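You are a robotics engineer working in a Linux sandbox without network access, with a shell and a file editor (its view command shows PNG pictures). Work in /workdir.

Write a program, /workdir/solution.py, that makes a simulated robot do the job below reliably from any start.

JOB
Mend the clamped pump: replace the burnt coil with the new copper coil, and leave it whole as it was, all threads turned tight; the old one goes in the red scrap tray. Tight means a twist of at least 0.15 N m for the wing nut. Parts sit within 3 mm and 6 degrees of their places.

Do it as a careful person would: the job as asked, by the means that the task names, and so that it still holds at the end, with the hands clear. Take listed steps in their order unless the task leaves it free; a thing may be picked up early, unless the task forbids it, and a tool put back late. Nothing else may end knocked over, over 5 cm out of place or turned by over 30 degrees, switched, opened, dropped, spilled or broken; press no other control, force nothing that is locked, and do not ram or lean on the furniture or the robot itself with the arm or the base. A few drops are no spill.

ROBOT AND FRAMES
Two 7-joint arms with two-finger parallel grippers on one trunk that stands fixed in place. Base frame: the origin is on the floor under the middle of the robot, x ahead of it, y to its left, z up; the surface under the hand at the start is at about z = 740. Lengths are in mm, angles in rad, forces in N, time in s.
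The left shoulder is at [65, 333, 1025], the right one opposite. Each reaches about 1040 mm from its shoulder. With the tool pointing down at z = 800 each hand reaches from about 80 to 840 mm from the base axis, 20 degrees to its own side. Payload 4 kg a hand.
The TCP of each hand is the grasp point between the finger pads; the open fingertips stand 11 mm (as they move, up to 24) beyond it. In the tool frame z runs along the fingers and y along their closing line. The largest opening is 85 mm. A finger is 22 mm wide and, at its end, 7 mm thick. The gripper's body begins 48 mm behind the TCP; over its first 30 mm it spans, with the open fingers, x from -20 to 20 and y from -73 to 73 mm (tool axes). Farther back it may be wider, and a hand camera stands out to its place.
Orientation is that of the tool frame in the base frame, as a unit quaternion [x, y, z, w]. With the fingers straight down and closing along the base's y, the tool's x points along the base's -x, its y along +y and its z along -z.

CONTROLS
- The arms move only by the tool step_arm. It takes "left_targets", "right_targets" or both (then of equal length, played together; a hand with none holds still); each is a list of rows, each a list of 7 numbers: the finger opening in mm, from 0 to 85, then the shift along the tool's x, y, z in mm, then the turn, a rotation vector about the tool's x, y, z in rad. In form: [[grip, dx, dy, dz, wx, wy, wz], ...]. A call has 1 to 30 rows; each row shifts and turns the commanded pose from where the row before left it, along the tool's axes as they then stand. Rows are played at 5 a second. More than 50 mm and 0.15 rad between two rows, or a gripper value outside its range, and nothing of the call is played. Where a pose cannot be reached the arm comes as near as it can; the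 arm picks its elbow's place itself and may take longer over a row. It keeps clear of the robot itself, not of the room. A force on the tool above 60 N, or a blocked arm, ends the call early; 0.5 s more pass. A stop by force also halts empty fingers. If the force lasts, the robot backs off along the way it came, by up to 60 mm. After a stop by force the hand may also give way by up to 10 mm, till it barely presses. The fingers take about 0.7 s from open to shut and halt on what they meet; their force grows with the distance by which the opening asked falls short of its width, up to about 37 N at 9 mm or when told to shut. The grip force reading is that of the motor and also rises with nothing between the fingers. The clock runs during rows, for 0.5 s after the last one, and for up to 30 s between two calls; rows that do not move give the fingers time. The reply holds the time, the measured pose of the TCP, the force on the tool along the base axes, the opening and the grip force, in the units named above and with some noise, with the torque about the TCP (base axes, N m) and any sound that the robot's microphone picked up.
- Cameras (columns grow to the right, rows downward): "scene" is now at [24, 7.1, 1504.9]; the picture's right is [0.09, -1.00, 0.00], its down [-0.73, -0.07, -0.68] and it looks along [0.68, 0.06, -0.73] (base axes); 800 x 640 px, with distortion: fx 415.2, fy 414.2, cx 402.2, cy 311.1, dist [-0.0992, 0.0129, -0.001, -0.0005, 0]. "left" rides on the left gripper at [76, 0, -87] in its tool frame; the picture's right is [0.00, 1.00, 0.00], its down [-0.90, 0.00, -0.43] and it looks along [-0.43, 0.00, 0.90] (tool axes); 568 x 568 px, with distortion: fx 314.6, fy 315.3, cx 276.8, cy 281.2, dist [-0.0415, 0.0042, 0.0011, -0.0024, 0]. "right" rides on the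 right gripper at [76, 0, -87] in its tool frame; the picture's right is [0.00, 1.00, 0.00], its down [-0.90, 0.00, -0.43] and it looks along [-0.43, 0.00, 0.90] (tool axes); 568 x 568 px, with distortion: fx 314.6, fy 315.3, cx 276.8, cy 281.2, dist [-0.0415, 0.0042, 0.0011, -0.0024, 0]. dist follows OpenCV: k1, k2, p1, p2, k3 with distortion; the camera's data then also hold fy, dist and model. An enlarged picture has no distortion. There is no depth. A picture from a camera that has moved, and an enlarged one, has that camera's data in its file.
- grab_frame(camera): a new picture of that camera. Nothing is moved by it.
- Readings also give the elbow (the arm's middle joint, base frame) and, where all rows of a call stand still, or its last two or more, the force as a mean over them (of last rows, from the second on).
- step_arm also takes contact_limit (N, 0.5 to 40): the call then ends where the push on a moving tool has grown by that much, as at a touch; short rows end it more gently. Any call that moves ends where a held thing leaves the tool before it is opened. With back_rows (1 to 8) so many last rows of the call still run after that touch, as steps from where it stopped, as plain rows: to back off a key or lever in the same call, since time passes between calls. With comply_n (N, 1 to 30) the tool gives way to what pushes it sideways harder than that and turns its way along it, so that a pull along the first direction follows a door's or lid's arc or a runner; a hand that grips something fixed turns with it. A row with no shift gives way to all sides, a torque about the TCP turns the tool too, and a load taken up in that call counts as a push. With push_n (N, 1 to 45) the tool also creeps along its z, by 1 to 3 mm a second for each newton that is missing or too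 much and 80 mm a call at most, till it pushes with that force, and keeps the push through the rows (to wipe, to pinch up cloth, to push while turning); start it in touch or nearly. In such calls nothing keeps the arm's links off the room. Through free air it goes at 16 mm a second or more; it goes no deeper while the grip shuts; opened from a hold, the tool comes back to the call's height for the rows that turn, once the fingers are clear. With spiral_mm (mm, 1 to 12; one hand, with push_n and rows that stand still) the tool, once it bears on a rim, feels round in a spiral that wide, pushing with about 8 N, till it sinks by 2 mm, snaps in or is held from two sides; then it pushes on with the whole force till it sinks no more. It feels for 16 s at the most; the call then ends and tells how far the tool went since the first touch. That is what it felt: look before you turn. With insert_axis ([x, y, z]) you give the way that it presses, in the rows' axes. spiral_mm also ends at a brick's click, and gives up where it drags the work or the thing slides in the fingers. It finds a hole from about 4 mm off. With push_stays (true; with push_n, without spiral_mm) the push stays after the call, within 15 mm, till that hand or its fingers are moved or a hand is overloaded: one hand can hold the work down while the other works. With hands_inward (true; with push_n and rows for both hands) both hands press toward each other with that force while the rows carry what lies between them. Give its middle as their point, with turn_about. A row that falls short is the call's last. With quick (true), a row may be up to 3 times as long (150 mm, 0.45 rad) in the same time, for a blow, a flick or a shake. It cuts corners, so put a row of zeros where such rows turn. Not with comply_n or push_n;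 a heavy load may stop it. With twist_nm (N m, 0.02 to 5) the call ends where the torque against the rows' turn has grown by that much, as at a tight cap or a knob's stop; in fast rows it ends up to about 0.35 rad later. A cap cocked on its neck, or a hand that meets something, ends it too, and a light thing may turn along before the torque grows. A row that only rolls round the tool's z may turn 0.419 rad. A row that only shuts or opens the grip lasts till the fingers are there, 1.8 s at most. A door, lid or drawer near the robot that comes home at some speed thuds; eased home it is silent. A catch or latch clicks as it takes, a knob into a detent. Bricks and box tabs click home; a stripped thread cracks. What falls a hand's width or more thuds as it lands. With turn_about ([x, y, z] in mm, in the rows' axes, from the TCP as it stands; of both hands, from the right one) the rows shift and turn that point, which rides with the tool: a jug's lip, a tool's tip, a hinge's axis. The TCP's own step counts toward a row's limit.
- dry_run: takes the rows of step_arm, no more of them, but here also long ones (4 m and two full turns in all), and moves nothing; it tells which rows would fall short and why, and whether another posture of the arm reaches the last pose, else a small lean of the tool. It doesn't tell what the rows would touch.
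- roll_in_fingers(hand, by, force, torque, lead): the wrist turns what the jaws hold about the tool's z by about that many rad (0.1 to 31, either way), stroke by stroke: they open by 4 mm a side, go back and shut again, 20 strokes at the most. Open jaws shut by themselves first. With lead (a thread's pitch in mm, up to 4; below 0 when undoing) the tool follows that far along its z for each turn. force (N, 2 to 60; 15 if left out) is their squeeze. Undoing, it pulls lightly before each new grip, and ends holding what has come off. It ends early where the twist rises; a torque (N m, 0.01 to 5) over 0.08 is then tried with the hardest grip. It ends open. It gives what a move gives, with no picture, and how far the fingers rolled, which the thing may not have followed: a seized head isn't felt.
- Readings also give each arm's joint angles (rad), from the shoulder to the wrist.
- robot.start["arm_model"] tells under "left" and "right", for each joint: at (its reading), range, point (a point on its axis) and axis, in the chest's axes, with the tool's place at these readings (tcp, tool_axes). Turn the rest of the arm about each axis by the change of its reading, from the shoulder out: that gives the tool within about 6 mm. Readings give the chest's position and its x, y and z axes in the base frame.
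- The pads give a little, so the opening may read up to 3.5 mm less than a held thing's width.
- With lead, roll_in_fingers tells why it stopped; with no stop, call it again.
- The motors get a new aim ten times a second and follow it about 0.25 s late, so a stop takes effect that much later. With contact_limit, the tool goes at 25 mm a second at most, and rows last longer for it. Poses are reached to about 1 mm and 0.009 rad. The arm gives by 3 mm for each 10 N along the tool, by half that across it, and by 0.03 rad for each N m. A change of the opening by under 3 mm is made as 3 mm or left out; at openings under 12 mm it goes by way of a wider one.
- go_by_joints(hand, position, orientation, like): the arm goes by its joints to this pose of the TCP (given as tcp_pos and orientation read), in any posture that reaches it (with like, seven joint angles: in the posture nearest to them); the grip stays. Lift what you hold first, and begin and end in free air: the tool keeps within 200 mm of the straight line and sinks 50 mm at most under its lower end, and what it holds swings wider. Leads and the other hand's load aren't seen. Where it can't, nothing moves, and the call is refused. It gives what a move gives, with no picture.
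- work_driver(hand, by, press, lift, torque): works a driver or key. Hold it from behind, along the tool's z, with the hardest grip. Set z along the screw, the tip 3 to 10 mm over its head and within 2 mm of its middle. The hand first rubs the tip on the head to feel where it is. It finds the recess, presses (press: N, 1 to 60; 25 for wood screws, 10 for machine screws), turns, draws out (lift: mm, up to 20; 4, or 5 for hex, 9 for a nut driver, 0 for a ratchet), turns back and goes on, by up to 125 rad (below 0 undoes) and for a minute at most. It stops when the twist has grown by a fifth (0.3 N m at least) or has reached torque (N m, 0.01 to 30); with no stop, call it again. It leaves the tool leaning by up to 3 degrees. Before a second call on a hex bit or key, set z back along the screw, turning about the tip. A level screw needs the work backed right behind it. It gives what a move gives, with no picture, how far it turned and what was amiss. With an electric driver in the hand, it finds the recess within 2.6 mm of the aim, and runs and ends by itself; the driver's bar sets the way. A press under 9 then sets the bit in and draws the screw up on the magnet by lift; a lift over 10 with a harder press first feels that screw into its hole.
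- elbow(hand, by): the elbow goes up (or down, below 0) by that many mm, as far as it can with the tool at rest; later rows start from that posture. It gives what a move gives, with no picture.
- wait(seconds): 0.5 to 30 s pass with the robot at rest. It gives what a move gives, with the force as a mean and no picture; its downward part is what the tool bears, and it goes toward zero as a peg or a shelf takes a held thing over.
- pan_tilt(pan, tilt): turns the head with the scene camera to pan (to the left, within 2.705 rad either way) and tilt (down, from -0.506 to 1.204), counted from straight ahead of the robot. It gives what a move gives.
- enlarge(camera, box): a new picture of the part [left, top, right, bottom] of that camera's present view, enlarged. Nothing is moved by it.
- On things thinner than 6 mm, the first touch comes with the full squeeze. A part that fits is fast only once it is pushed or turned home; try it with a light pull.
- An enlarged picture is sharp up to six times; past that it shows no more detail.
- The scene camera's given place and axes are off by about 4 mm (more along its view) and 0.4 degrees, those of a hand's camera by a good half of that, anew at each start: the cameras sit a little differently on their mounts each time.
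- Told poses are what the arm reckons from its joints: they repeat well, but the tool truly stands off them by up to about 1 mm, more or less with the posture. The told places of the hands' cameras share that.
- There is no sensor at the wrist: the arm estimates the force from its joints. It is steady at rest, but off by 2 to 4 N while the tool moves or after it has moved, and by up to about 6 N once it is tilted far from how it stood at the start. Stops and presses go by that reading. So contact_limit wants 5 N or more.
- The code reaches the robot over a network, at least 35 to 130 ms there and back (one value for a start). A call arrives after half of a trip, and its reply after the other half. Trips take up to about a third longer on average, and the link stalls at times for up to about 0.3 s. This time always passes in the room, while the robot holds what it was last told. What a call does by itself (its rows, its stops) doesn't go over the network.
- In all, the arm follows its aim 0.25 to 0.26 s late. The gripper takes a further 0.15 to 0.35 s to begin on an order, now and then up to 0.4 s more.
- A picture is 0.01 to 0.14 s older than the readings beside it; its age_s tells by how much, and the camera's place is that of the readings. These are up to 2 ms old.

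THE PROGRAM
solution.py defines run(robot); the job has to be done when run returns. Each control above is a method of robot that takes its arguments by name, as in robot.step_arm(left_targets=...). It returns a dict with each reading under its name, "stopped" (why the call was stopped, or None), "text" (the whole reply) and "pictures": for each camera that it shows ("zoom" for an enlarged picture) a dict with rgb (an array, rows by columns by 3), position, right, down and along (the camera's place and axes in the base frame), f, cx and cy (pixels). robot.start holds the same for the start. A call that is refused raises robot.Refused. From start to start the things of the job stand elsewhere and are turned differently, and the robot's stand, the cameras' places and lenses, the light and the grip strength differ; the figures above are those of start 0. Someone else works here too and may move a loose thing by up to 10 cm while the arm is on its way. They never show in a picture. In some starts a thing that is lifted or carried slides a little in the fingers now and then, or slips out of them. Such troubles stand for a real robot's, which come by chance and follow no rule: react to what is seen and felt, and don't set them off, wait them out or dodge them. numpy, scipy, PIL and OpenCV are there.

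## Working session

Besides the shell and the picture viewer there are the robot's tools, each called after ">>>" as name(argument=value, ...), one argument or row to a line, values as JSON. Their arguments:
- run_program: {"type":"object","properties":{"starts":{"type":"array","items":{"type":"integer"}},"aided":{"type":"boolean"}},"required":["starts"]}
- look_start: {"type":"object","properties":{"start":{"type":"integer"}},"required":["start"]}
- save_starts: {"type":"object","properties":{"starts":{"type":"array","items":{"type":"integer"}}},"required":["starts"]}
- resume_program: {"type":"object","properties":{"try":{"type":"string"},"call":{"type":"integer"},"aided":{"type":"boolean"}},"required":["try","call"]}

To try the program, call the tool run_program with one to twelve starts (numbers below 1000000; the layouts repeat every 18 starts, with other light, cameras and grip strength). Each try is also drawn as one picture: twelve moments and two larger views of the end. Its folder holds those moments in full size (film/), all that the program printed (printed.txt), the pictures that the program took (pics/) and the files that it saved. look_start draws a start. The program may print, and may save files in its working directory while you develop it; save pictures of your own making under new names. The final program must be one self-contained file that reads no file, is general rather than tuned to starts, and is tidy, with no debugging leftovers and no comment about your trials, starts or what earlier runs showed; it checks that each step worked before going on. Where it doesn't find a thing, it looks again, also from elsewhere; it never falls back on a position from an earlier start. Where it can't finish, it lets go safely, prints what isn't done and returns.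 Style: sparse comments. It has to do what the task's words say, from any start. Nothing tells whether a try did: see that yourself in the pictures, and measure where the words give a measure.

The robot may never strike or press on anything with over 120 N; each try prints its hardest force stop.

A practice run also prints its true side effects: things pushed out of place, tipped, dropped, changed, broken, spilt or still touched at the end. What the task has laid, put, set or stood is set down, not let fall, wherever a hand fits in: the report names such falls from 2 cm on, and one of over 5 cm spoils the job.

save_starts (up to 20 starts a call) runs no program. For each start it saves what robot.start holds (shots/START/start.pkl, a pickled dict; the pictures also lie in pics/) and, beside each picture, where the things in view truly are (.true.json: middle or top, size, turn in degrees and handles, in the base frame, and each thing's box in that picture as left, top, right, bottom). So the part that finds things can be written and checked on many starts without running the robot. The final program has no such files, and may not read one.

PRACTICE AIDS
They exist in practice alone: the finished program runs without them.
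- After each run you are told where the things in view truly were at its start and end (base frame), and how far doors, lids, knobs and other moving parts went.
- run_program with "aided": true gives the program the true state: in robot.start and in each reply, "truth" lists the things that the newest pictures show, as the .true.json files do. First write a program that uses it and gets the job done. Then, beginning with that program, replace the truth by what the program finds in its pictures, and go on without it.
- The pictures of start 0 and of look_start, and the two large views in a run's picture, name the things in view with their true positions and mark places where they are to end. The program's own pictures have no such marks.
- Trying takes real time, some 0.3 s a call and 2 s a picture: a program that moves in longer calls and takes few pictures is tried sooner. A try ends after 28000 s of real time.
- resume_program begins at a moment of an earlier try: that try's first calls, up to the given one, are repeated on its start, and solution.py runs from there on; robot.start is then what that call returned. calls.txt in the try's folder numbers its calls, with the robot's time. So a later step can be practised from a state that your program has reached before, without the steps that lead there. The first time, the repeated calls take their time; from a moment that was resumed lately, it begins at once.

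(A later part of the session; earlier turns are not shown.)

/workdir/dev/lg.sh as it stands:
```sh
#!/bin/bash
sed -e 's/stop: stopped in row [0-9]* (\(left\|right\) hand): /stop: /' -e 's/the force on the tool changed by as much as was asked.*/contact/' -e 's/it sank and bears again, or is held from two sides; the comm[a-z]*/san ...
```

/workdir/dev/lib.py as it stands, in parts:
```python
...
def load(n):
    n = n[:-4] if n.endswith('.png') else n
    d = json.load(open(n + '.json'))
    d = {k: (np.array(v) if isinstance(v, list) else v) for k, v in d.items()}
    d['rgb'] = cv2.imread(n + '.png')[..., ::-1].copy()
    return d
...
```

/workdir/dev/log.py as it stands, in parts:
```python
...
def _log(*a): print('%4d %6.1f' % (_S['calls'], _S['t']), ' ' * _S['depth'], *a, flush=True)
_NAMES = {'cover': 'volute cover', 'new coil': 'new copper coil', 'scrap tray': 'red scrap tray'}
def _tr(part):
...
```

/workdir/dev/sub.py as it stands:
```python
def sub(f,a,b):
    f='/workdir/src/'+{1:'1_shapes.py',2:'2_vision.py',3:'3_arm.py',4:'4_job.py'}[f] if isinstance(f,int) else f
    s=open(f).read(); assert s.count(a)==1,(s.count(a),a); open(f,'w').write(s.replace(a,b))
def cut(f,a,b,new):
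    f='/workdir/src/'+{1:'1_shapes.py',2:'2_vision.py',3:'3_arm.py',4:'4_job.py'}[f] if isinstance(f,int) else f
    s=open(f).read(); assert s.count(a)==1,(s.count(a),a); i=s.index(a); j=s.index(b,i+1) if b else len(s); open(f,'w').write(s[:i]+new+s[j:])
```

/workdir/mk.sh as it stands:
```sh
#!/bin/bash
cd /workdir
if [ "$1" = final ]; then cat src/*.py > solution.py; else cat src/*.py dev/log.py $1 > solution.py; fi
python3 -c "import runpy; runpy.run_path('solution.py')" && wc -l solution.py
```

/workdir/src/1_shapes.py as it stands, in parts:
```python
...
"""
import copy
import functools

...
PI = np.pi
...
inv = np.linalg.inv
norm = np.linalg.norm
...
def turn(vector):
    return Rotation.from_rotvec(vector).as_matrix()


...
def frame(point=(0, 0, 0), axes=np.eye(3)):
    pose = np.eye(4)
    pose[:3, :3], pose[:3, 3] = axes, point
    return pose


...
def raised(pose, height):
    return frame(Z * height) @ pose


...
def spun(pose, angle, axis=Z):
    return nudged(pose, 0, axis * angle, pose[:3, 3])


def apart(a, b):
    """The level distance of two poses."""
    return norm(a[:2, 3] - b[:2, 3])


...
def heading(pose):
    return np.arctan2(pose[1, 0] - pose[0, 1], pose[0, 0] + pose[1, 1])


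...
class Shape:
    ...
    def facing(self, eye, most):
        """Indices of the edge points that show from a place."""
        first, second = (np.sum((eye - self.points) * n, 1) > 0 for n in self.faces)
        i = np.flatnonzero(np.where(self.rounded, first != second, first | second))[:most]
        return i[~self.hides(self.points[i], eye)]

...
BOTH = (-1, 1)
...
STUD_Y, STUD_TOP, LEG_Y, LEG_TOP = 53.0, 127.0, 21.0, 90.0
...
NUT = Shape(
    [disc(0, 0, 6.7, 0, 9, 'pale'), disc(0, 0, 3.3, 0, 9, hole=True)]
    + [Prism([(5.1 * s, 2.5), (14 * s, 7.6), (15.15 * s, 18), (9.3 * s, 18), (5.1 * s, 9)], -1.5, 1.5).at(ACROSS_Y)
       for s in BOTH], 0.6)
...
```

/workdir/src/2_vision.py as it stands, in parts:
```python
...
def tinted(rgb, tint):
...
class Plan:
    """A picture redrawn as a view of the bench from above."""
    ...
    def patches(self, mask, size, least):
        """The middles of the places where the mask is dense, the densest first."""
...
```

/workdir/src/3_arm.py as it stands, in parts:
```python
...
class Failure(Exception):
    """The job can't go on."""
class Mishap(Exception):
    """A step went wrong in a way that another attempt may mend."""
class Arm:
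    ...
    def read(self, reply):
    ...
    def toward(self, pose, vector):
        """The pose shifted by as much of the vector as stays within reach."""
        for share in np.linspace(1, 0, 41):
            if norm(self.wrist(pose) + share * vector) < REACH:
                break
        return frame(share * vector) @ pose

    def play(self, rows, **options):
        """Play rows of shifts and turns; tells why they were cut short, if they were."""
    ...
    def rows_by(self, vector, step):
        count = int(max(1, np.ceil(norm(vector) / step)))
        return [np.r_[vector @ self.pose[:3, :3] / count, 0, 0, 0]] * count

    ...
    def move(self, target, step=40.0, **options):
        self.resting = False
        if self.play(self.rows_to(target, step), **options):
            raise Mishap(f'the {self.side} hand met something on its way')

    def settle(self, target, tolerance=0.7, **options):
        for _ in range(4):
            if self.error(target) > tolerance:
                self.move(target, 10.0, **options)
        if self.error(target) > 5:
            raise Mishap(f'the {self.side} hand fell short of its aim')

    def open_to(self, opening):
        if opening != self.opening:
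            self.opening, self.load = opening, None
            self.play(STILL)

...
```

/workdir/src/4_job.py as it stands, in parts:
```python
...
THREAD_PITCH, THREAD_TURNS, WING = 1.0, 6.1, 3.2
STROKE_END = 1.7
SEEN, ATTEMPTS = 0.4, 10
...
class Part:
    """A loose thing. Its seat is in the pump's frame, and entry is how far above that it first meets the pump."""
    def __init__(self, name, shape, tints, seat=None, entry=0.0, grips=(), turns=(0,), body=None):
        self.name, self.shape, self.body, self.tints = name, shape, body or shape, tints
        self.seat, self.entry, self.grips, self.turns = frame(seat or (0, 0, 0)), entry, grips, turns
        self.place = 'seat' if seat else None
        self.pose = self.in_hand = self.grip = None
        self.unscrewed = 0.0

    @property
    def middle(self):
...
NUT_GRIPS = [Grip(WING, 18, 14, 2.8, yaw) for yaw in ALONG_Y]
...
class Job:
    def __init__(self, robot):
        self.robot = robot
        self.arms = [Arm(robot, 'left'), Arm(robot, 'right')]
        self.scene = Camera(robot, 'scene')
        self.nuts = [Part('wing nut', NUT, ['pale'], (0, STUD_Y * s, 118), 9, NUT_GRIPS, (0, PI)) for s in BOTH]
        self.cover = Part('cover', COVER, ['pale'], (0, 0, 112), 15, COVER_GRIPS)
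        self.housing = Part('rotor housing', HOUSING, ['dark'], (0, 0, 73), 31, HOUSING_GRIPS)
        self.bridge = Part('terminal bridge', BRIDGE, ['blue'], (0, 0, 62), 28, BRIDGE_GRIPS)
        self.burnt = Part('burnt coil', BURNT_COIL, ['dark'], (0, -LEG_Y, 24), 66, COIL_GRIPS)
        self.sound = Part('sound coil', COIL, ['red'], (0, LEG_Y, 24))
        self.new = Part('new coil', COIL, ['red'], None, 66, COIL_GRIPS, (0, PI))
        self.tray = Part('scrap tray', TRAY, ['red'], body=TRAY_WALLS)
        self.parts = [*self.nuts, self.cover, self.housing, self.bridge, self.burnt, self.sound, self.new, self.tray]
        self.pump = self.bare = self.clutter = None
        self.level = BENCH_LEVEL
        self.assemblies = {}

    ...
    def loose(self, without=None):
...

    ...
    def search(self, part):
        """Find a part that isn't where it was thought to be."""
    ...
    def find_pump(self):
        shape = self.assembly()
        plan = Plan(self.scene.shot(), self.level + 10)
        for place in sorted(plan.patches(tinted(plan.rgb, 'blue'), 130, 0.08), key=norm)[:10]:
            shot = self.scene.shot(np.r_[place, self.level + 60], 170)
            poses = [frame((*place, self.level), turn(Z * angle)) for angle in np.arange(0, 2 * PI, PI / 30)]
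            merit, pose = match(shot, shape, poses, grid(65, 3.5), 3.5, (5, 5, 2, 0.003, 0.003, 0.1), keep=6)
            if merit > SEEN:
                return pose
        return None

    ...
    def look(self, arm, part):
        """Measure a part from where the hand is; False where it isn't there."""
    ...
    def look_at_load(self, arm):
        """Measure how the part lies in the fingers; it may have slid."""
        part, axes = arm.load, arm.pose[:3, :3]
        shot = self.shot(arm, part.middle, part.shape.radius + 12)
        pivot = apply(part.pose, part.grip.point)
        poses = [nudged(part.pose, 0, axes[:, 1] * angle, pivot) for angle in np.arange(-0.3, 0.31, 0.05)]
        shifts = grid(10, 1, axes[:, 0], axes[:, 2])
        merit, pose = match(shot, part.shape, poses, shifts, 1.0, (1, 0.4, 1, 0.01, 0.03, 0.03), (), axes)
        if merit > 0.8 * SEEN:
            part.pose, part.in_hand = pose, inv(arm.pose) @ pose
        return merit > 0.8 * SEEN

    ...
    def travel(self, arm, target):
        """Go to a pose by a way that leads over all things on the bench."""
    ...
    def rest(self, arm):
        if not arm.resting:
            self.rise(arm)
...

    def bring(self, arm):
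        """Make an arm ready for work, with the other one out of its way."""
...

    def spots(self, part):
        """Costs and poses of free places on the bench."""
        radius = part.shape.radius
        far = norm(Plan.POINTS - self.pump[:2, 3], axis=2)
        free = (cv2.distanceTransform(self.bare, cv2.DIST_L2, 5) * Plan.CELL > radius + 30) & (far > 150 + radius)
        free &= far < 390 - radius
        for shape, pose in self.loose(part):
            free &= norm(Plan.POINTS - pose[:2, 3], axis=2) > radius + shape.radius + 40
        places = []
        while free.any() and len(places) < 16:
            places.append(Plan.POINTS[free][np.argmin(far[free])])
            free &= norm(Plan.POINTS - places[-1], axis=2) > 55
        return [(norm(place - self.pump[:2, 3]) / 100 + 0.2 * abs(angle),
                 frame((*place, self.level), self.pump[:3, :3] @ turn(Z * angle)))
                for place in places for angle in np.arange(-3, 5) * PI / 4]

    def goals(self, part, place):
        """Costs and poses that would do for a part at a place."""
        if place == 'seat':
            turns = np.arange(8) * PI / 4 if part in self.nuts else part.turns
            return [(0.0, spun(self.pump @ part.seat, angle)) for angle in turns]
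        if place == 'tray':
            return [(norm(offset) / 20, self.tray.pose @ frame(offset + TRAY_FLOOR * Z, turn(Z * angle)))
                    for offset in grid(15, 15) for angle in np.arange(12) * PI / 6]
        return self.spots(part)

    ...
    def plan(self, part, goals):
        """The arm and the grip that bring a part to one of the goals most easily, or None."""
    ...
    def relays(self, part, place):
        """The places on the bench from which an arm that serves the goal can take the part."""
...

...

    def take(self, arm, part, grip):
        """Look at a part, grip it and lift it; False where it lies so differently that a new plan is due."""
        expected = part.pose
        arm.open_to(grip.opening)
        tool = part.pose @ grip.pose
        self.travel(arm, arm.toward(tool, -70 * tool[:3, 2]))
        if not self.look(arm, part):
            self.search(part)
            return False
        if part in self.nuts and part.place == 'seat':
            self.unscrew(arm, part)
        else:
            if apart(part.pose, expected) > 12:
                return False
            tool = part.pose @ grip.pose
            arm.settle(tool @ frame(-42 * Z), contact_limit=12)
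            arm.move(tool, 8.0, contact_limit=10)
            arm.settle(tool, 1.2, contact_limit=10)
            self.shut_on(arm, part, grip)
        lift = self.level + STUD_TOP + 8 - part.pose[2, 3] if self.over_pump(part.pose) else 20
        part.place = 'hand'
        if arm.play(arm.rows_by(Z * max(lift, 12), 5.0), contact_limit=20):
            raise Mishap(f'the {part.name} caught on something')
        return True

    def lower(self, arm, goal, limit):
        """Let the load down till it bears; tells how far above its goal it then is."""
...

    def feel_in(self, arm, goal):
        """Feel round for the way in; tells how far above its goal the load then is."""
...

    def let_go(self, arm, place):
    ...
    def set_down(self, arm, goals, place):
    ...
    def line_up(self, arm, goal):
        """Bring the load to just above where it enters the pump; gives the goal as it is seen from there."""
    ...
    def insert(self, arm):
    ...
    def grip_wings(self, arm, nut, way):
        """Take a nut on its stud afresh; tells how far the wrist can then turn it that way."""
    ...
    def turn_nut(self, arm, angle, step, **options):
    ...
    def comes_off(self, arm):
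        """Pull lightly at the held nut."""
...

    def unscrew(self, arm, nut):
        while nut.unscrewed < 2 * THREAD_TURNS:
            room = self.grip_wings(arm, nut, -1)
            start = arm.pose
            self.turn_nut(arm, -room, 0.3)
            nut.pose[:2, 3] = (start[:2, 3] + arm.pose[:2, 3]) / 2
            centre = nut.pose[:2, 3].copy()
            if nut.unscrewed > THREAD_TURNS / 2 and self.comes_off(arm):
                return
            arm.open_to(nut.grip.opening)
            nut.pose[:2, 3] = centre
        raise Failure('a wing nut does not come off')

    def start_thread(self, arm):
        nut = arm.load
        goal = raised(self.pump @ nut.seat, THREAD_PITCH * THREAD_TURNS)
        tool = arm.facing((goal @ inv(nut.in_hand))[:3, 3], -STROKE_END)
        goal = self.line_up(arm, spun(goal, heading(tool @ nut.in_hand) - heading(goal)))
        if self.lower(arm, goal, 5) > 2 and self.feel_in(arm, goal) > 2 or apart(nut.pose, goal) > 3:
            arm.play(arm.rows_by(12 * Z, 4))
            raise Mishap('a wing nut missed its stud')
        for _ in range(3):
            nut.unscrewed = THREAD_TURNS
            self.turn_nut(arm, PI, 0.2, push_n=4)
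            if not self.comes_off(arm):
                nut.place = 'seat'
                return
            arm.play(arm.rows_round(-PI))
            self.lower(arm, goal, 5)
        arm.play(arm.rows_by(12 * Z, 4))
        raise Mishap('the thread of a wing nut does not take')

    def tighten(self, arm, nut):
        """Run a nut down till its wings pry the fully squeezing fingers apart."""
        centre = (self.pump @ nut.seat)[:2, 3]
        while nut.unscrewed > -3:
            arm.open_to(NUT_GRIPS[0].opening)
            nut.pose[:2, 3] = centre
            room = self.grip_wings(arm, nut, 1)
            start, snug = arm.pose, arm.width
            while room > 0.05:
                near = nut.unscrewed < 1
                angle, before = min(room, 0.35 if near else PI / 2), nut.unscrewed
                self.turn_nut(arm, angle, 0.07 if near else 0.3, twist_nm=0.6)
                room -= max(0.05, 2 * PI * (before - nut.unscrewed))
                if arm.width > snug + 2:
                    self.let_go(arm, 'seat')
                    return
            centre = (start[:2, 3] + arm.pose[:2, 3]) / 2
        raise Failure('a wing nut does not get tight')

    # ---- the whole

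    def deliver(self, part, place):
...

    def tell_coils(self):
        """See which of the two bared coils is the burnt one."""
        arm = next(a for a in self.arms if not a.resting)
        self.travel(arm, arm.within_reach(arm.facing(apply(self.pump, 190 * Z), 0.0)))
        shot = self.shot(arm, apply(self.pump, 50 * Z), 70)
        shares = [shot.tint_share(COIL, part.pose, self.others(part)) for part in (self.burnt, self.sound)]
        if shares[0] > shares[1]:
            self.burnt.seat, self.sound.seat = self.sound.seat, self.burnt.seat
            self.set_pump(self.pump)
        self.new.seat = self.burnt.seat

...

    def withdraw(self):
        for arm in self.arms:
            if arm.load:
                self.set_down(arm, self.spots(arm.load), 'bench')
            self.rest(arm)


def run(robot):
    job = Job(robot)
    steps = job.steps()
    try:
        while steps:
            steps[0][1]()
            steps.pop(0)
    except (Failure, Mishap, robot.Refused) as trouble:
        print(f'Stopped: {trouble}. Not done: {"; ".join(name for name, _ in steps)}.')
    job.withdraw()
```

```bash
cd /workdir; ls runs; ./dev/lg.sh 011 | sed -n 1,110p
```

```text
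002_start9
003_start9
004_start9
005_start9
006_start9
007_start9
008_start9
009_start9
010_start9
011_start9
 4 16.1 match PUMP 0.05 (tint 0.51) [ 180.8 -217.4 739.9] y172.4 l0.0
 5 16.1 match PUMP 0.05 (tint 0.45) [ 107.9 -353.2 739.7] y-103.1 l0.0
 6 16.1 match PUMP 0.80 (tint 0.94) [666.7 104.5 741.7] y0.5 l0.0
 8 16.1 match TRAY 0.86 (tint 0.89) [ 730.3 -116. 740. ] y90.4 l0.0
 10 16.1 match COIL 0.81 (tint 0.80) [491.8 80.3 740. ] y19.7 l0.0
 11 16.1 deliver wing nut bench
 11 16.1 plan wing nut -> 128 ('left', 'w', 3.2, 'tool', ([-0., -0., -1.]), ([ 1., 0., -0.]))
 16 31.8 match PUMP 0.73 (tint 0.92) [668.7 100.7 737.7] y-0.1 l0.1
 19 36.3 match PUMP 0.65 (tint 0.95) [665.9 102.2 737.6] y-0.2 l0.1
 22 40.6 match PUMP 0.73 (tint 0.93) [665.3 98.9 737.3] y-0.3 l0.1
 25 43.6 match PUMP 0.72 (tint 0.95) [666.3 97.5 738. ] y-0.1 l0.1
 25 43.6 calibrate left -> [666.8 100.3 739.3] y-0.2 l0.0 [ 1.2 -0.9 -2.5] [-1.7 0.5 -0.6]
 25 43.6 take left wing nut
 28 50.4 refit_pump left wing nut -> [667.2 100.4 739.3] y-0.2 l0.0
 29 50.4 match NUT 0.81 (tint 0.97) [666.7 47.1 857. ] y0.7 l0.1
 29 50.4 look left wing nut -> True [666.7 47.1 857. ] y0.7 l0.1 TRUE [668.0, 47.0] foot 858.0 y0.0 t0
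 29 50.4 unscrew left wing nut
 33 58.8 shut_on left wing nut -> 3.2 [666.8 47.2 893. ] j [ 0.2 1.2 -1. 0.7 0.9 1.6 2.4] TRUE [668.0, 47.0] foot 858.0 y1.0 t0
 34 63.4 turn_nut left -4.3933368429874955 0.3 -> 0.70 w 3.2 Mz -0.08 [668.6 48.6 894. ] TRUE [668.0, 47.0] foot 859.0 y253.0 t0
 39 71.9 shut_on left wing nut -> 3.2 [667.7 48.2 894. ] j [ 0.2 1.1 -0.7 0.7 0.6 1.5 1.2] TRUE [668.0, 47.0] foot 859.0 y253.0 t0
 40 75.1 turn_nut left -3.129784750169837 0.3 -> 1.20 w 3.2 Mz -0.06 [667.7 47.2 895.1] TRUE [668.0, 47.0] foot 859.0 y72.0 t0
 44 82.7 shut_on left wing nut -> 3.2 [667.8 47.8 893.5] j [ 0.2 1.1 -0.7 0.7 0.6 1.5 1.2] TRUE [668.0, 47.0] foot 859.0 y72.0 t0
 45 86.1 turn_nut left -3.1467178731698624 0.3 -> 1.70 w 3.2 Mz -0.16 [668.2 47.4 894.4] TRUE [668.0, 47.0] foot 860.0 y252.0 t0
 49 94.3 shut_on left wing nut -> 3.2 [667.6 47.3 894.1] j [ 0.2 1.1 -0.7 0.7 0.6 1.5 1.2] TRUE [668.0, 47.0] foot 860.0 y253.0 t0
 50 97.6 turn_nut left -3.1411795830188565 0.3 -> 2.20 w 3.2 Mz -0.16 [668.3 47.9 894.9] TRUE [668.0, 47.0] foot 860.0 y73.0 t0
 58 109.1 shut_on left wing nut -> 3.2 [668. 48.1 895. ] j [ 0.2 1.1 -0.8 0.7 0.7 1.5 1.2] TRUE [668.0, 47.0] foot 860.0 y73.0 t0
 59 112.4 turn_nut left -3.1295359366544804 0.3 -> 2.70 w 3.2 Mz -0.10 [667.9 46.9 895.9] TRUE [668.0, 47.0] foot 861.0 y252.0 t0
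 66 122.4 shut_on left wing nut -> 3.2 [668.1 48.5 895.4] j [ 0.2 1.1 -0.8 0.7 0.7 1.5 1.2] TRUE [668.0, 47.0] foot 861.0 y253.0 t0
 67 125.7 turn_nut left -3.142195190500844 0.3 -> 3.20 w 3.2 Mz -0.01 [667.8 47.1 896.5] TRUE [668.0, 47.0] foot 861.0 y73.0 t0
 68 126.9 comes_off left -> False [667.8 47. 896.5]
 75 137.3 shut_on left wing nut -> 3.2 [668. 48. 894.8] j [ 0.3 1.1 -0.7 0.7 0.6 1.5 1.2] TRUE [668.0, 47.0] foot 861.0 y73.0 t0
 76 140.7 turn_nut left -3.142601091652362 0.3 -> 3.70 w 3.2 Mz 0.02 [668. 46.9 895.9] TRUE [668.0, 47.0] foot 862.0 y252.0 t0
 77 141.8 comes_off left -> False [668. 46.9 896. ]
 82 150.3 shut_on left wing nut -> 3.2 [668. 47.6 896.7] j [ 0.2 1.1 -0.7 0.6 0.6 1.5 1.2] TRUE [668.0, 47.0] foot 862.0 y253.0 t0
 83 153.6 turn_nut left -3.1421590024690262 0.3 -> 4.20 w 3.2 Mz -0.16 [668.1 47.3 897.7] TRUE [668.0, 47.0] foot 862.0 y72.0 t0
 84 154.8 comes_off left -> False [668.1 47.3 897.8]
 89 163.1 shut_on left wing nut -> 3.2 [667.6 47.6 897.1] j [ 0.3 1.1 -0.7 0.7 0.6 1.5 1.2] TRUE [668.0, 47.0] foot 862.0 y73.0 t0
 90 166.5 turn_nut left -3.142190445488754 0.3 -> 4.70 w 3.2 Mz -0.26 [667.9 47.4 897.6] TRUE [668.0, 47.0] foot 863.0 y253.0 t0
 91 167.7 comes_off left -> False [667.9 47.3 897.7]
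 97 177.3 shut_on left wing nut -> 3.2 [668. 47.7 897.6] j [ 0.2 1.1 -0.7 0.7 0.6 1.5 1.2] TRUE [668.0, 47.0] foot 863.0 y253.0 t0
 98 180.7 turn_nut left -3.140887045837564 0.3 -> 5.20 w 3.2 Mz 0.07 [668. 47.2 898.8] TRUE [668.0, 47.0] foot 863.0 y72.0 t0
 99 181.8 comes_off left -> False [668. 47.2 898.8]
 105 191.6 shut_on left wing nut -> 3.2 [668. 47.8 897.5] j [ 0.3 1.1 -0.7 0.6 0.6 1.5 1.2] TRUE [668.0, 47.0] foot 863.0 y72.0 t0
 106 195.0 turn_nut left -3.146568311881126 0.3 -> 5.70 w 3.2 Mz -0.15 [668.1 47.4 898.6] TRUE [668.0, 47.0] foot 864.0 y253.0 t0
 107 196.2 comes_off left -> False [668. 47.3 898.7]
 112 204.9 shut_on left wing nut -> 3.2 [667.9 48. 899.3] j [ 0.2 1.1 -0.7 0.6 0.6 1.5 1.2] TRUE [668.0, 47.0] foot 864.0 y253.0 t0
 113 208.2 turn_nut left -3.1412110152804145 0.3 -> 6.20 w 3.2 Mz 0.02 [668.4 46.9 900.1] TRUE [668.0, 47.0] foot 864.0 y73.0 t1
 114 209.3 comes_off left -> True [668.2 46.8 903.1]
 115 210.5 set_down left bench
 119 215.7 match NUT 0.54 (tint 0.43) [562.6 -32.2 773.2] y-0.5 l15.0
 119 215.7 look_at_load left -> True slid [ 1.2 0.1 -7.2] [ 0.1 -14.9 0.9] [562.6 -32.2 773.2] y-0.5 l15.0 TRUE [570.0, -33.0] foot 764.0 y0.0 t0
 121 218.4 stop: contact
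 121 218.4 lower left 5 -> gap 8.2 off [-0.1 0.2] TRUE [578.0, -33.0] foot 738.0 y1.0 t15
 122 219.8 stop: contact
 122 219.8 lower left 9 -> gap 8.1 off [-0.1 -0.1] TRUE [578.0, -33.0] foot 738.0 y1.0 t15
Trying again: something lies where the wing nut was to go.
 122 219.8 set_down left bench
 126 227.2 match NUT 0.59 (tint 0.54) [707.1 262.4 757. ] y-0.2 l0.6
 126 227.2 look_at_load left -> True slid [-3.7 0.3 -0.9] [ 0.2 -15.5 1. ] [707.1 262.4 757. ] y-0.2 l0.6 TRUE [719.0, 262.0] foot 754.0 y1.0 t15
 128 230.2 stop: contact
 128 230.2 lower left 5 -> gap 1.4 off [-0.1 -0.3] TRUE [722.0, 261.0] foot 738.0 y1.0 t15
 130 233.0 let_go left bench -> Mz -0.05
 131 233.0 match NUT 0.78 (tint 0.73) [723.4 262.3 739.3] y0.4 l0.0
 131 233.0 look left wing nut -> True [723.4 262.3 739.3] y0.4 l0.0 TRUE [724.0, 261.0] foot 740.0 y1.0 t0
 131 233.0 deliver wing nut bench
 131 233.0 plan wing nut -> 128 ('left', 'w', 3.2, 'tool', ([-0., -0., -1.]), ([ 1., 0., -0.]))
 131 233.0 take left wing nut
 134 235.6 refit_pump left wing nut -> [666.8 99.3 739.3] y-0.2 l0.0
 135 235.6 match NUT 0.76 (tint 0.97) [666.5 153.1 857.2] y-179.4 l0.0
 135 235.6 look left wing nut -> True [666.5 153.1 857.2] y-179.4 l0.0 TRUE [668.0, 153.0] foot 858.0 y0.0 t0
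 135 235.6 unscrew left wing nut
 139 243.4 shut_on left wing nut -> 3.2 [666.4 153.4 892.5] j [-0.1 1.1 -1.1 0.9 0.9 1.5 2.4] TRUE [668.0, 153.0] foot 858.0 y0.0 t0
 140 248.0 turn_nut left -4.54794250443918 0.3 -> 0.72 w 3.2 Mz 0.02 [668.1 154.8 894. ] TRUE [668.0, 153.0] foot 859.0 y261.0 t0
 145 257.5 shut_on left wing nut -> 3.2 [668. 155.1 894.1] j [-0. 1.1 -1. 0.9 0.8 1.5 1.1] TRUE [668.0, 153.0] foot 859.0 y261.0 t0
 146 260.7 turn_nut left -3.141543527450022 0.3 -> 1.23 w 3.2 Mz -0.06 [668. 152.1 895. ] TRUE [668.0, 153.0] foot 859.0 y81.0 t0
 154 271.6 shut_on left wing nut -> 3.2 [667.6 152.8 894.3] j [-0. 1.1 -1. 0.9 0.8 1.5 1.1] TRUE [668.0, 153.0] foot 859.0 y81.0 t0
 155 274.9 turn_nut left -3.143934777618675 0.3 -> 1.73 w 3.2 Mz -0.17 [668.2 154.2 895.1] TRUE [668.0, 153.0] foot 860.0 y261.0 t0
 159 282.1 shut_on left wing nut -> 3.2 [667.7 153.8 894.1] j [-0. 1.1 -1. 0.9 0.8 1.5 1. ] TRUE [668.0, 153.0] foot 860.0 y262.0 t0
 160 285.2 turn_nut left -3.140918970178037 0.3 -> 2.23 w 3.2 Mz -0.04 [668. 153.2 895.3] TRUE [668.0, 153.0] foot 860.0 y81.0 t0
 164 292.2 shut_on left wing nut -> 3.2 [667.3 153.4 894.9] j [-0. 1.1 -1. 0.9 0.8 1.5 1. ] TRUE [668.0, 153.0] foot 860.0 y82.0 t0
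 165 295.5 turn_nut left -3.140896927030939 0.3 -> 2.73 w 3.2 Mz -0.08 [667.9 153.9 896. ] TRUE [668.0, 153.0] foot 861.0 y261.0 t0
 169 302.7 shut_on left wing nut -> 3.2 [667.6 153.3 895. ] j [-0. 1.1 -1. 0.9 0.8 1.5 1. ] TRUE [668.0, 153.0] foot 861.0 y262.0 t0
 170 305.9 turn_nut left -3.136678199561449 0.3 -> 3.23 w 3.2 Mz -0.06 [668.1 154.1 896. ] TRUE [668.0, 153.0] foot 861.0 y82.0 t0
 171 307.1 comes_off left -> False [668.1 154. 896. ]
 179 317.8 shut_on left wing nut -> 3.2 [667.6 153.5 895.6] j [-0. 1.1 -1. 0.9 0.8 1.5 1. ] TRUE [668.0, 153.0] foot 861.0 y82.0 t0
 180 321.0 turn_nut left -3.128403880420649 0.3 -> 3.72 w 3.2 Mz -0.03 [667.8 153.6 896.5] TRUE [668.0, 153.0] foot 862.0 y261.0 t0
 181 322.2 comes_off left -> False [667.8 153.6 896.5]
 187 331.3 shut_on left wing nut -> 3.2 [667.8 153.6 896.4] j [-0. 1.1 -1. 0.9 0.8 1.5 1. ] TRUE [668.0, 153.0] foot 862.0 y261.0 t0
 188 334.5 turn_nut left -3.14090665988914 0.3 -> 4.22 w 3.2 Mz -0.17 [668.1 153.6 897.5] TRUE [668.0, 153.0] foot 862.0 y81.0 t0
 189 335.7 comes_off left -> False [668.1 153.5 897.5]
 194 344.2 shut_on left wing nut -> 3.2 [667.5 154.5 897.4] j [-0. 1.1 -0.9 0.9 0.8 1.5 1.1] TRUE [668.0, 153.0] foot 862.0 y81.0 t0
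 195 347.4 turn_nut left -3.1410927253648877 0.3 -> 4.72 w 3.2 Mz -0.14 [667.8 152.6 898.6] TRUE [668.0, 153.0] foot 863.0 y261.0 t0
 196 348.6 comes_off left -> False [667.8 152.6 898.6]
 201 357.1 shut_on left wing nut -> 3.2 [667.5 153. 897.3] j [-0. 1.1 -1. 0.9 0.8 1.5 1. ] TRUE [668.0, 153.0] foot 863.0 y262.0 t0
 202 360.3 turn_nut left -3.138063973036353 0.3 -> 5.22 w 3.2 Mz 0.02 [667.9 154. 898.2] TRUE [668.0, 153.0] foot 863.0 y82.0 t0
 203 361.5 comes_off left -> False [667.9 153.9 898.2]
 208 369.9 shut_on left wing nut -> 3.2 [667.5 153.9 898.3] j [-0. 1.1 -1. 0.9 0.8 1.5 1. ] TRUE [668.0, 153.0] foot 863.0 y82.0 t0
 209 373.2 turn_nut left -3.1308549452152183 0.3 -> 5.72 w 3.2 Mz 0.04 [668. 153.5 899.3] TRUE [668.0, 153.0] foot 864.0 y261.0 t0
 210 374.4 comes_off left -> False [668. 153.5 899.3]
 215 382.9 shut_on left wing nut -> 3.2 [667.6 153.4 898.8] j [-0.1 1.1 -1. 0.9 0.9 1.5 1. ] TRUE [668.0, 153.0] foot 864.0 y261.0 t0
 216 386.1 turn_nut left -3.1411563591732454 0.3 -> 6.22 w 3.2 Mz -0.01 [668.2 153.4 899.7] TRUE [668.0, 153.0] foot 864.0 y81.0 t1
 217 387.2 comes_off left -> True [667.8 153.3 902.7]
 218 388.4 set_down left bench
 222 398.1 match NUT 0.26 (tint 0.13) [563.9 235.2 768.4] y43.8 l2.0
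 222 398.1 look_at_load left -> False slid [0. 0. 0.] [0. 0. 0.] [557.1 227.6 765. ] y44.7 l0.2 TRUE [558.0, 227.0] foot 765.0 y225.0 t0
 224 401.4 stop: contact
 224 401.4 lower left 5 -> gap 0.4 off [ 0. -0.] TRUE [558.0, 227.0] foot 740.0 y225.0 t1
 226 404.2 let_go left bench -> Mz -0.12
 227 404.2 match NUT 0.85 (tint 0.67) [556.9 227.5 739.3] y44.2 l0.0
 227 404.2 look left wing nut -> True [556.9 227.5 739.3] y44.2 l0.0 TRUE [558.0, 227.0] foot 740.0 y225.0 t0
```

```bash
cd /workdir; cat > /tmp/e.py <<'EOF'
exec(open('/workdir/dev/sub.py').read())
sub(4, """        self.unscrewed = 0.0

    @property""", """        self.unscrewed, self.slack = 0.0, False

    @property""")
sub(4, """        part, axes = arm.load, arm.pose[:3, :3]
        shot = self.shot""", """        part, axes = arm.load, arm.pose[:3, :3]
        if part in self.nuts:  # the pads hide it
            return True
        shot = self.shot""")
cut(4, "    def spots(self, part):", "    def goals(self", '''    def spots(self, part):
        """Costs and poses of free places on the bench."""
        radius = part.shape.radius
        far = norm(Plan.POINTS - self.pump[:2, 3], axis=2)
        clear = cv2.distanceTransform(np.uint8(~self.clutter), cv2.DIST_L2, 5) * Plan.CELL
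        cost = far / 100 + np.maximum(0, 120 - clear) / 40 + np.maximum(0, Plan.POINTS[..., 0] - self.pump[0, 3]) / 40
        free = (cv2.distanceTransform(self.bare, cv2.DIST_L2, 5) * Plan.CELL > radius + 30) & (far > 150 + radius)
        free &= far < 390 - radius
        for shape, pose in self.loose(part):
            free &= norm(Plan.POINTS - pose[:2, 3], axis=2) > radius + shape.radius + 40
        places = []
        while free.any() and len(places) < 16:
            places.append((cost[free].min(), Plan.POINTS[free][np.argmin(cost[free])]))
            free &= norm(Plan.POINTS - places[-1][1], axis=2) > 55
        return [(cost + 0.2 * abs(angle), frame((*place, self.level), self.pump[:3, :3] @ turn(Z * angle)))
                for cost, place in places for angle in np.arange(-3, 5) * PI / 4]

''')
cut(4, "    def start_thread(self, arm):", "    def tell_coils(self):", '''    def start_thread(self, arm):
        nut = arm.load
        goal = raised(self.pump @ nut.seat, THREAD_PITCH * THREAD_TURNS)
        tool = arm.facing((goal @ inv(nut.in_hand))[:3, 3], -STROKE_END)
        goal = self.line_up(arm, spun(goal, heading(tool @ nut.in_hand) - heading(goal)))
        for _ in range(3):
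            gap = self.lower(arm, goal, 5)
            if abs(self.feel_in(arm, goal) if gap > 2 else gap) > 2 or apart(nut.pose, goal) > 4:
                break
            nut.unscrewed, start = THREAD_TURNS, arm.pose
            self.turn_nut(arm, PI, 0.2, push_n=4)
            if not self.comes_off(arm):
                nut.slack = True
                return self.let_go(arm, 'seat')
            arm.move(raised(start, 5))
        arm.play(arm.rows_by(12 * Z, 4))
        raise Mishap(f'the {nut.name} did not take on its thread')

    def tighten(self, nut):
        """Run a nut down till its wings pry the fully squeezing fingers apart."""
        arm, grip = self.plan(nut, self.goals(nut, 'seat'))
        if not self.approach(arm, nut, grip):
            return
        while nut.unscrewed > -3:
            room = self.grip_wings(arm, nut, 1)
            start, snug = arm.pose, arm.width
            while room > 0.05:
                near = nut.unscrewed < 1
                angle, before = min(room, 0.35 if near else PI / 2), nut.unscrewed
                self.turn_nut(arm, angle, 0.07 if near else 0.3, twist_nm=0.6)
                room -= max(0.05, 2 * PI * (before - nut.unscrewed))
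                if arm.width > snug + 2:
                    nut.slack, nut.unscrewed = False, 0.0
                    return self.let_go(arm, 'seat')
            self.end_stroke(arm, start)
        raise Failure(f'the {nut.name} does not get tight')

    # ---- the whole

    def carry(self, part, place):
        """Move a part to a place, or to the bench where no one grip serves both ends."""
        goals = self.goals(part, place)
        choice = self.plan(part, goals)
        if choice is None:
            place, goals = 'bench', self.relays(part, place)
            choice = self.plan(part, goals)
        if choice is None:
            raise Failure(f'no hand can get at the {part.name}')
        arm, grip = choice
        if not self.take(arm, part, grip):
            return
        if place != 'seat':
            self.set_down(arm, goals, place)
        elif part in self.nuts:
            self.start_thread(arm)
        else:
            self.insert(arm)

    def free_hands(self):
        for arm in self.arms:
            if arm.load and arm.load.place == 'seat':
                self.let_go(arm, 'seat')
            elif arm.load:
                self.set_down(arm, self.spots(arm.load), 'bench')

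    def deliver(self, part, place):
        for _ in range(ATTEMPTS):
            try:
                self.free_hands()
                if part.place is None:
                    self.search(part)
                if part.place != place:
                    self.carry(part, place)
                elif place == 'seat' and part.slack:
                    self.tighten(part)
                else:
                    return
            except Mishap as mishap:
                print(f'Trying again: {mishap}.')
        raise Failure(f'the {part.name} could not be brought to its place')

''')
cut(4, "    def take(self, arm, part, grip):", "        if part in self.nuts and part.place == 'seat':\n            self.unscrew", '''    def approach(self, arm, part, grip):
        """Go up to a part and measure it; False where it lies so differently that a new plan is due."""
        self.bring(arm)
        expected, tool = part.pose.copy(), part.pose @ grip.pose
        arm.open_to(grip.opening)
        self.travel(arm, arm.toward(tool, -70 * tool[:3, 2]))
        if self.look(arm, part):
            return apart(part.pose, expected) < 12
        self.search(part)
        return False

    def take(self, arm, part, grip):
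        """Grip a part and lift it; tells whether that was done."""
        if not self.approach(arm, part, grip):
            return False
''')
sub(4, """            if apart(part.pose, expected) > 12:
                return False
            tool = part.pose @ grip.pose
            arm.settle(tool @""", """            tool = part.pose @ grip.pose
            arm.settle(tool @""")
cut(4, "    def unscrew(self, arm, nut):", "    def start_thread", '''    def end_stroke(self, arm, start):
        """Let a nut go; half a turn has led the hand to the other side of the stud."""
        nut = arm.load
        arm.open_to(nut.grip.opening)
        nut.pose[:2, 3] = (start[:2, 3] + arm.pose[:2, 3]) / 2

    def unscrew(self, arm, nut):
        nut.slack = True
        while nut.unscrewed < 2 * THREAD_TURNS:
            room = self.grip_wings(arm, nut, -1)
            start = arm.pose
            self.turn_nut(arm, -room, 0.3)
            if nut.unscrewed > THREAD_TURNS / 2 and self.comes_off(arm):
                return
            self.end_stroke(arm, start)
        raise Failure(f'the {nut.name} does not come off')

''')
sub(4, """        self.nuts = [Part('wing nut', NUT, ['pale'], (0, STUD_Y * s, 118), 9, NUT_GRIPS, (0, PI)) for s in BOTH]
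""", """        self.nuts = [Part(name, NUT, ['pale'], (0, STUD_Y * s, 118), 9, NUT_GRIPS)
                     for name, s in zip(('first wing nut', 'second wing nut'), BOTH)]
""")
cut(4, "    def withdraw(self):", None, '''    def withdraw(self):
        """Leave with empty hands, whatever has happened."""
        for _ in range(3):
            with contextlib.suppress(*self.troubles):
                self.free_hands()
        for arm in self.arms:
            with contextlib.suppress(*self.troubles):
                if arm.load:
                    self.lower(arm, frame(Z * self.level), 6)
                    self.let_go(arm, None)
            with contextlib.suppress(*self.troubles):
                self.rest(arm)


def run(robot):
    job = Job(robot)
    steps = job.steps()
    try:
        while steps:
            steps[0][1]()
            steps.pop(0)
    except job.troubles as trouble:
        print(f'Stopped: {trouble}. Not done: {"; ".join(name for name, _ in steps)}.')
    job.withdraw()
''')
sub(4, "        self.robot = robot\n        self.arms", "        self.robot, self.troubles = robot, (Failure, Mishap, robot.Refused)\n        self.arms")
sub(1, "import copy\n", "import contextlib\nimport copy\n")
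sub(4, "sorted(plan.patches(tinted(plan.rgb, 'blue'), 130, 0.08), key=norm)[:10]", "sorted(plan.patches(tinted(plan.rgb, 'blue'), 130, 0.08), key=lambda p: norm(p - (600, 0)))[:10]")
sub('/workdir/dev/log.py', "_NAMES = {", "_NAMES = {'first wing nut': 'wing nut', 'second wing nut': 'wing nut', ")
EOF
python3 /tmp/e.py && ./mk.sh
```

```text
1379 solution.py
```

>>> run_program(
  starts=[9],
  aided=true,
)

```text
start 9: the program ran to its end; ended at 702 s after 437 calls; force stops 0; side effects: none; picture: runs/012_start9/film.png
truly, at the start (base frame, mm): copper coil middle [668.0, 121.0, 783.0], turned -90.0 degrees; new copper coil middle [493.0, 77.0, 759.0], turned -71.0 degrees; terminal bridge middle [668.0, 100.0, 807.0], turned -90.0 degrees; rotor housing middle [668.0, 100.0, 833.0], turned -90.0 degrees; seal ring middle [668.0, 100.0, 848.0], turned -90.0 degrees; volute cover middle [654.0, 100.0, 875.0], turned -90.0 degrees; wing nut middle [668.0, 153.0, 867.0], turned -90.0 degrees; wing nut middle [668.0, 47.0, 867.0], turned -90.0 degrees; burnt coil middle [668.0, 79.0, 783.0], turned -90.0 degrees; red scrap tray top [728.0, -120.0, 744.0], turned -90.0 degrees; thumb nut middle [576.0, 473.0, 759.0], turned -90.0 degrees; rotor middle [688.0, 410.0, 824.0], turned -90.0 degrees; thumb nut middle [576.0, 523.0, 759.0], turned -90.0 degrees; spinner cap middle [631.0, 515.0, 763.0], turned -90.0 degrees; link plug middle [688.0, 465.0, 766.0], turned -90.0 degrees
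truly, at the end (base frame, mm): copper coil middle [668.0, 121.0, 783.0], turned -90.0 degrees; new copper coil middle [543.0, -182.0, 757.0], turned 128.0 degrees; terminal bridge middle [611.0, 286.0, 744.0], turned -90.0 degrees; rotor housing middle [386.0, 178.0, 760.0], turned -90.0 degrees; pump impeller middle [385.0, 178.0, 767.0], turned -90.0 degrees; seal ring middle [386.0, 178.0, 775.0], turned -90.0 degrees; volute cover middle [419.0, -53.0, 763.0], turned -90.0 degrees; wing nut middle [497.0, 232.0, 749.0], turned 135.0 degrees; wing nut middle [559.0, -73.0, 749.0], turned -90.0 degrees; burnt coil middle [728.0, -120.0, 763.0], turned -90.0 degrees; red scrap tray top [728.0, -120.0, 744.0], turned -90.0 degrees; thumb nut middle [576.0, 523.0, 759.0], turned -90.0 degrees; thumb nut middle [576.0, 473.0, 759.0], turned -90.0 degrees; thumb nut middle [576.0, 573.0, 759.0], turned -90.0 degrees
0 cpu 0.7
 384  619.7       match COIL 0.16 (tint 0.31) [ 630.4 -317.4  740.3] y84.8 l0.0 cpu 0.6
 385  619.7       match COIL 0.14 (tint 0.31) [ 645.4 -359.9  740.3] y149.6 l0.0 cpu 0.7
 392  635.0       match COIL 0.21 (tint 0.34) [ 727.8 -111.7  740.3] y1.5 l0.0 cpu 0.6
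 393  635.0       match COIL 0.09 (tint 0.02) [768.6 480.4 740.3] y164.4 l0.0 cpu 0.7
 400  650.8       match COIL 0.18 (tint 0.06) [ 547.5 -184.   740.3] y178.3 l0.0 cpu 0.7
 401  650.8       match COIL 0.10 (tint 0.10) [ 631.1 -278.7  740.3] y145.3 l0.0 cpu 0.5
 402  650.8       match COIL 0.09 (tint 0.09) [ 677.7 -251.2  740.3] y176.9 l0.0 cpu 0.7
 403  650.8       match COIL 0.10 (tint 0.02) [ 657.2 -303.8  740.3] y131.0 l0.0 cpu 0.6
 404  650.8       match COIL 0.06 (tint 0.00) [ 638.2 -337.6  740.3] y119.1 l0.0 cpu 0.6
 405  650.8       match COIL 0.12 (tint 0.08) [ 701.  -308.8  740.3] y153.8 l0.0 cpu 0.7
 406  650.8       match COIL 0.08 (tint 0.11) [ 739.4 -290.6  740.3] y126.8 l0.0 cpu 0.7
 407  650.8       match COIL 0.13 (tint 0.11) [ 633.6 -402.2  740.3] y99.5 l0.0 cpu 0.6
 408  650.8       match COIL 0.12 (tint 0.13) [ 729.9 -338.2  740.3] y114.2 l0.0 cpu 0.7
 411  661.0       match COIL 0.33 (tint 0.34) [ 540.6 -182.1  740.3] y87.6 l0.1 cpu 0.7
 412  661.0       match COIL 0.30 (tint 0.43) [ 694.6 -168.   740.3] y177.2 l0.0 cpu 0.7
 413  661.0       match COIL 0.29 (tint 0.52) [ 613.2 -316.3  740.3] y139.7 l0.0 cpu 0.6
 414  661.0       match COIL 0.33 (tint 0.60) [ 692.4 -165.8  740.3] y87.7 l0.0 cpu 0.5
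 415  661.0       match COIL 0.26 (tint 0.53) [ 611.8 -313.7  740.3] y53.8 l0.0 cpu 0.7
 416  661.0       match COIL 0.26 (tint 0.49) [ 672.6 -241.3  740.3] y94.2 l0.0 cpu 0.8
 417  661.0       match COIL 0.22 (tint 0.49) [ 701.7 -337.7  740.3] y121.4 l0.0 cpu 0.8
 418  661.0       match COIL 0.13 (tint 0.48) [ 736.8 -315.   740.3] y9.7 l0.0 cpu 0.7
 419  661.0       match COIL 0.12 (tint 0.54) [ 752.  -363.3  740.3] y110.5 l0.0 cpu 0.7
 426  679.8       match COIL 0.12 (tint 0.11) [771.2 476.7 740.3] y46.9 l0.0 cpu 0.7
 427  679.8       match COIL 0.15 (tint 0.15) [210.5 442.7 740.3] y45.8 l0.0 cpu 0.6
 428  679.8       match COIL 0.08 (tint 0.07) [763.2 531.9 740.3] y53.4 l0.0 cpu 0.8
 435  696.2       match COIL 0.16 (tint 0.20) [ 620.3 -406.   740.3] y94.7 l0.0 cpu 0.6
Stopped: the new coil is nowhere to be seen. Not done: fit the new coil; fit the terminal bridge; fit the rotor housing; fit the cover; fit the first wing nut; fit the second wing nut.
 437  702.4  END
```

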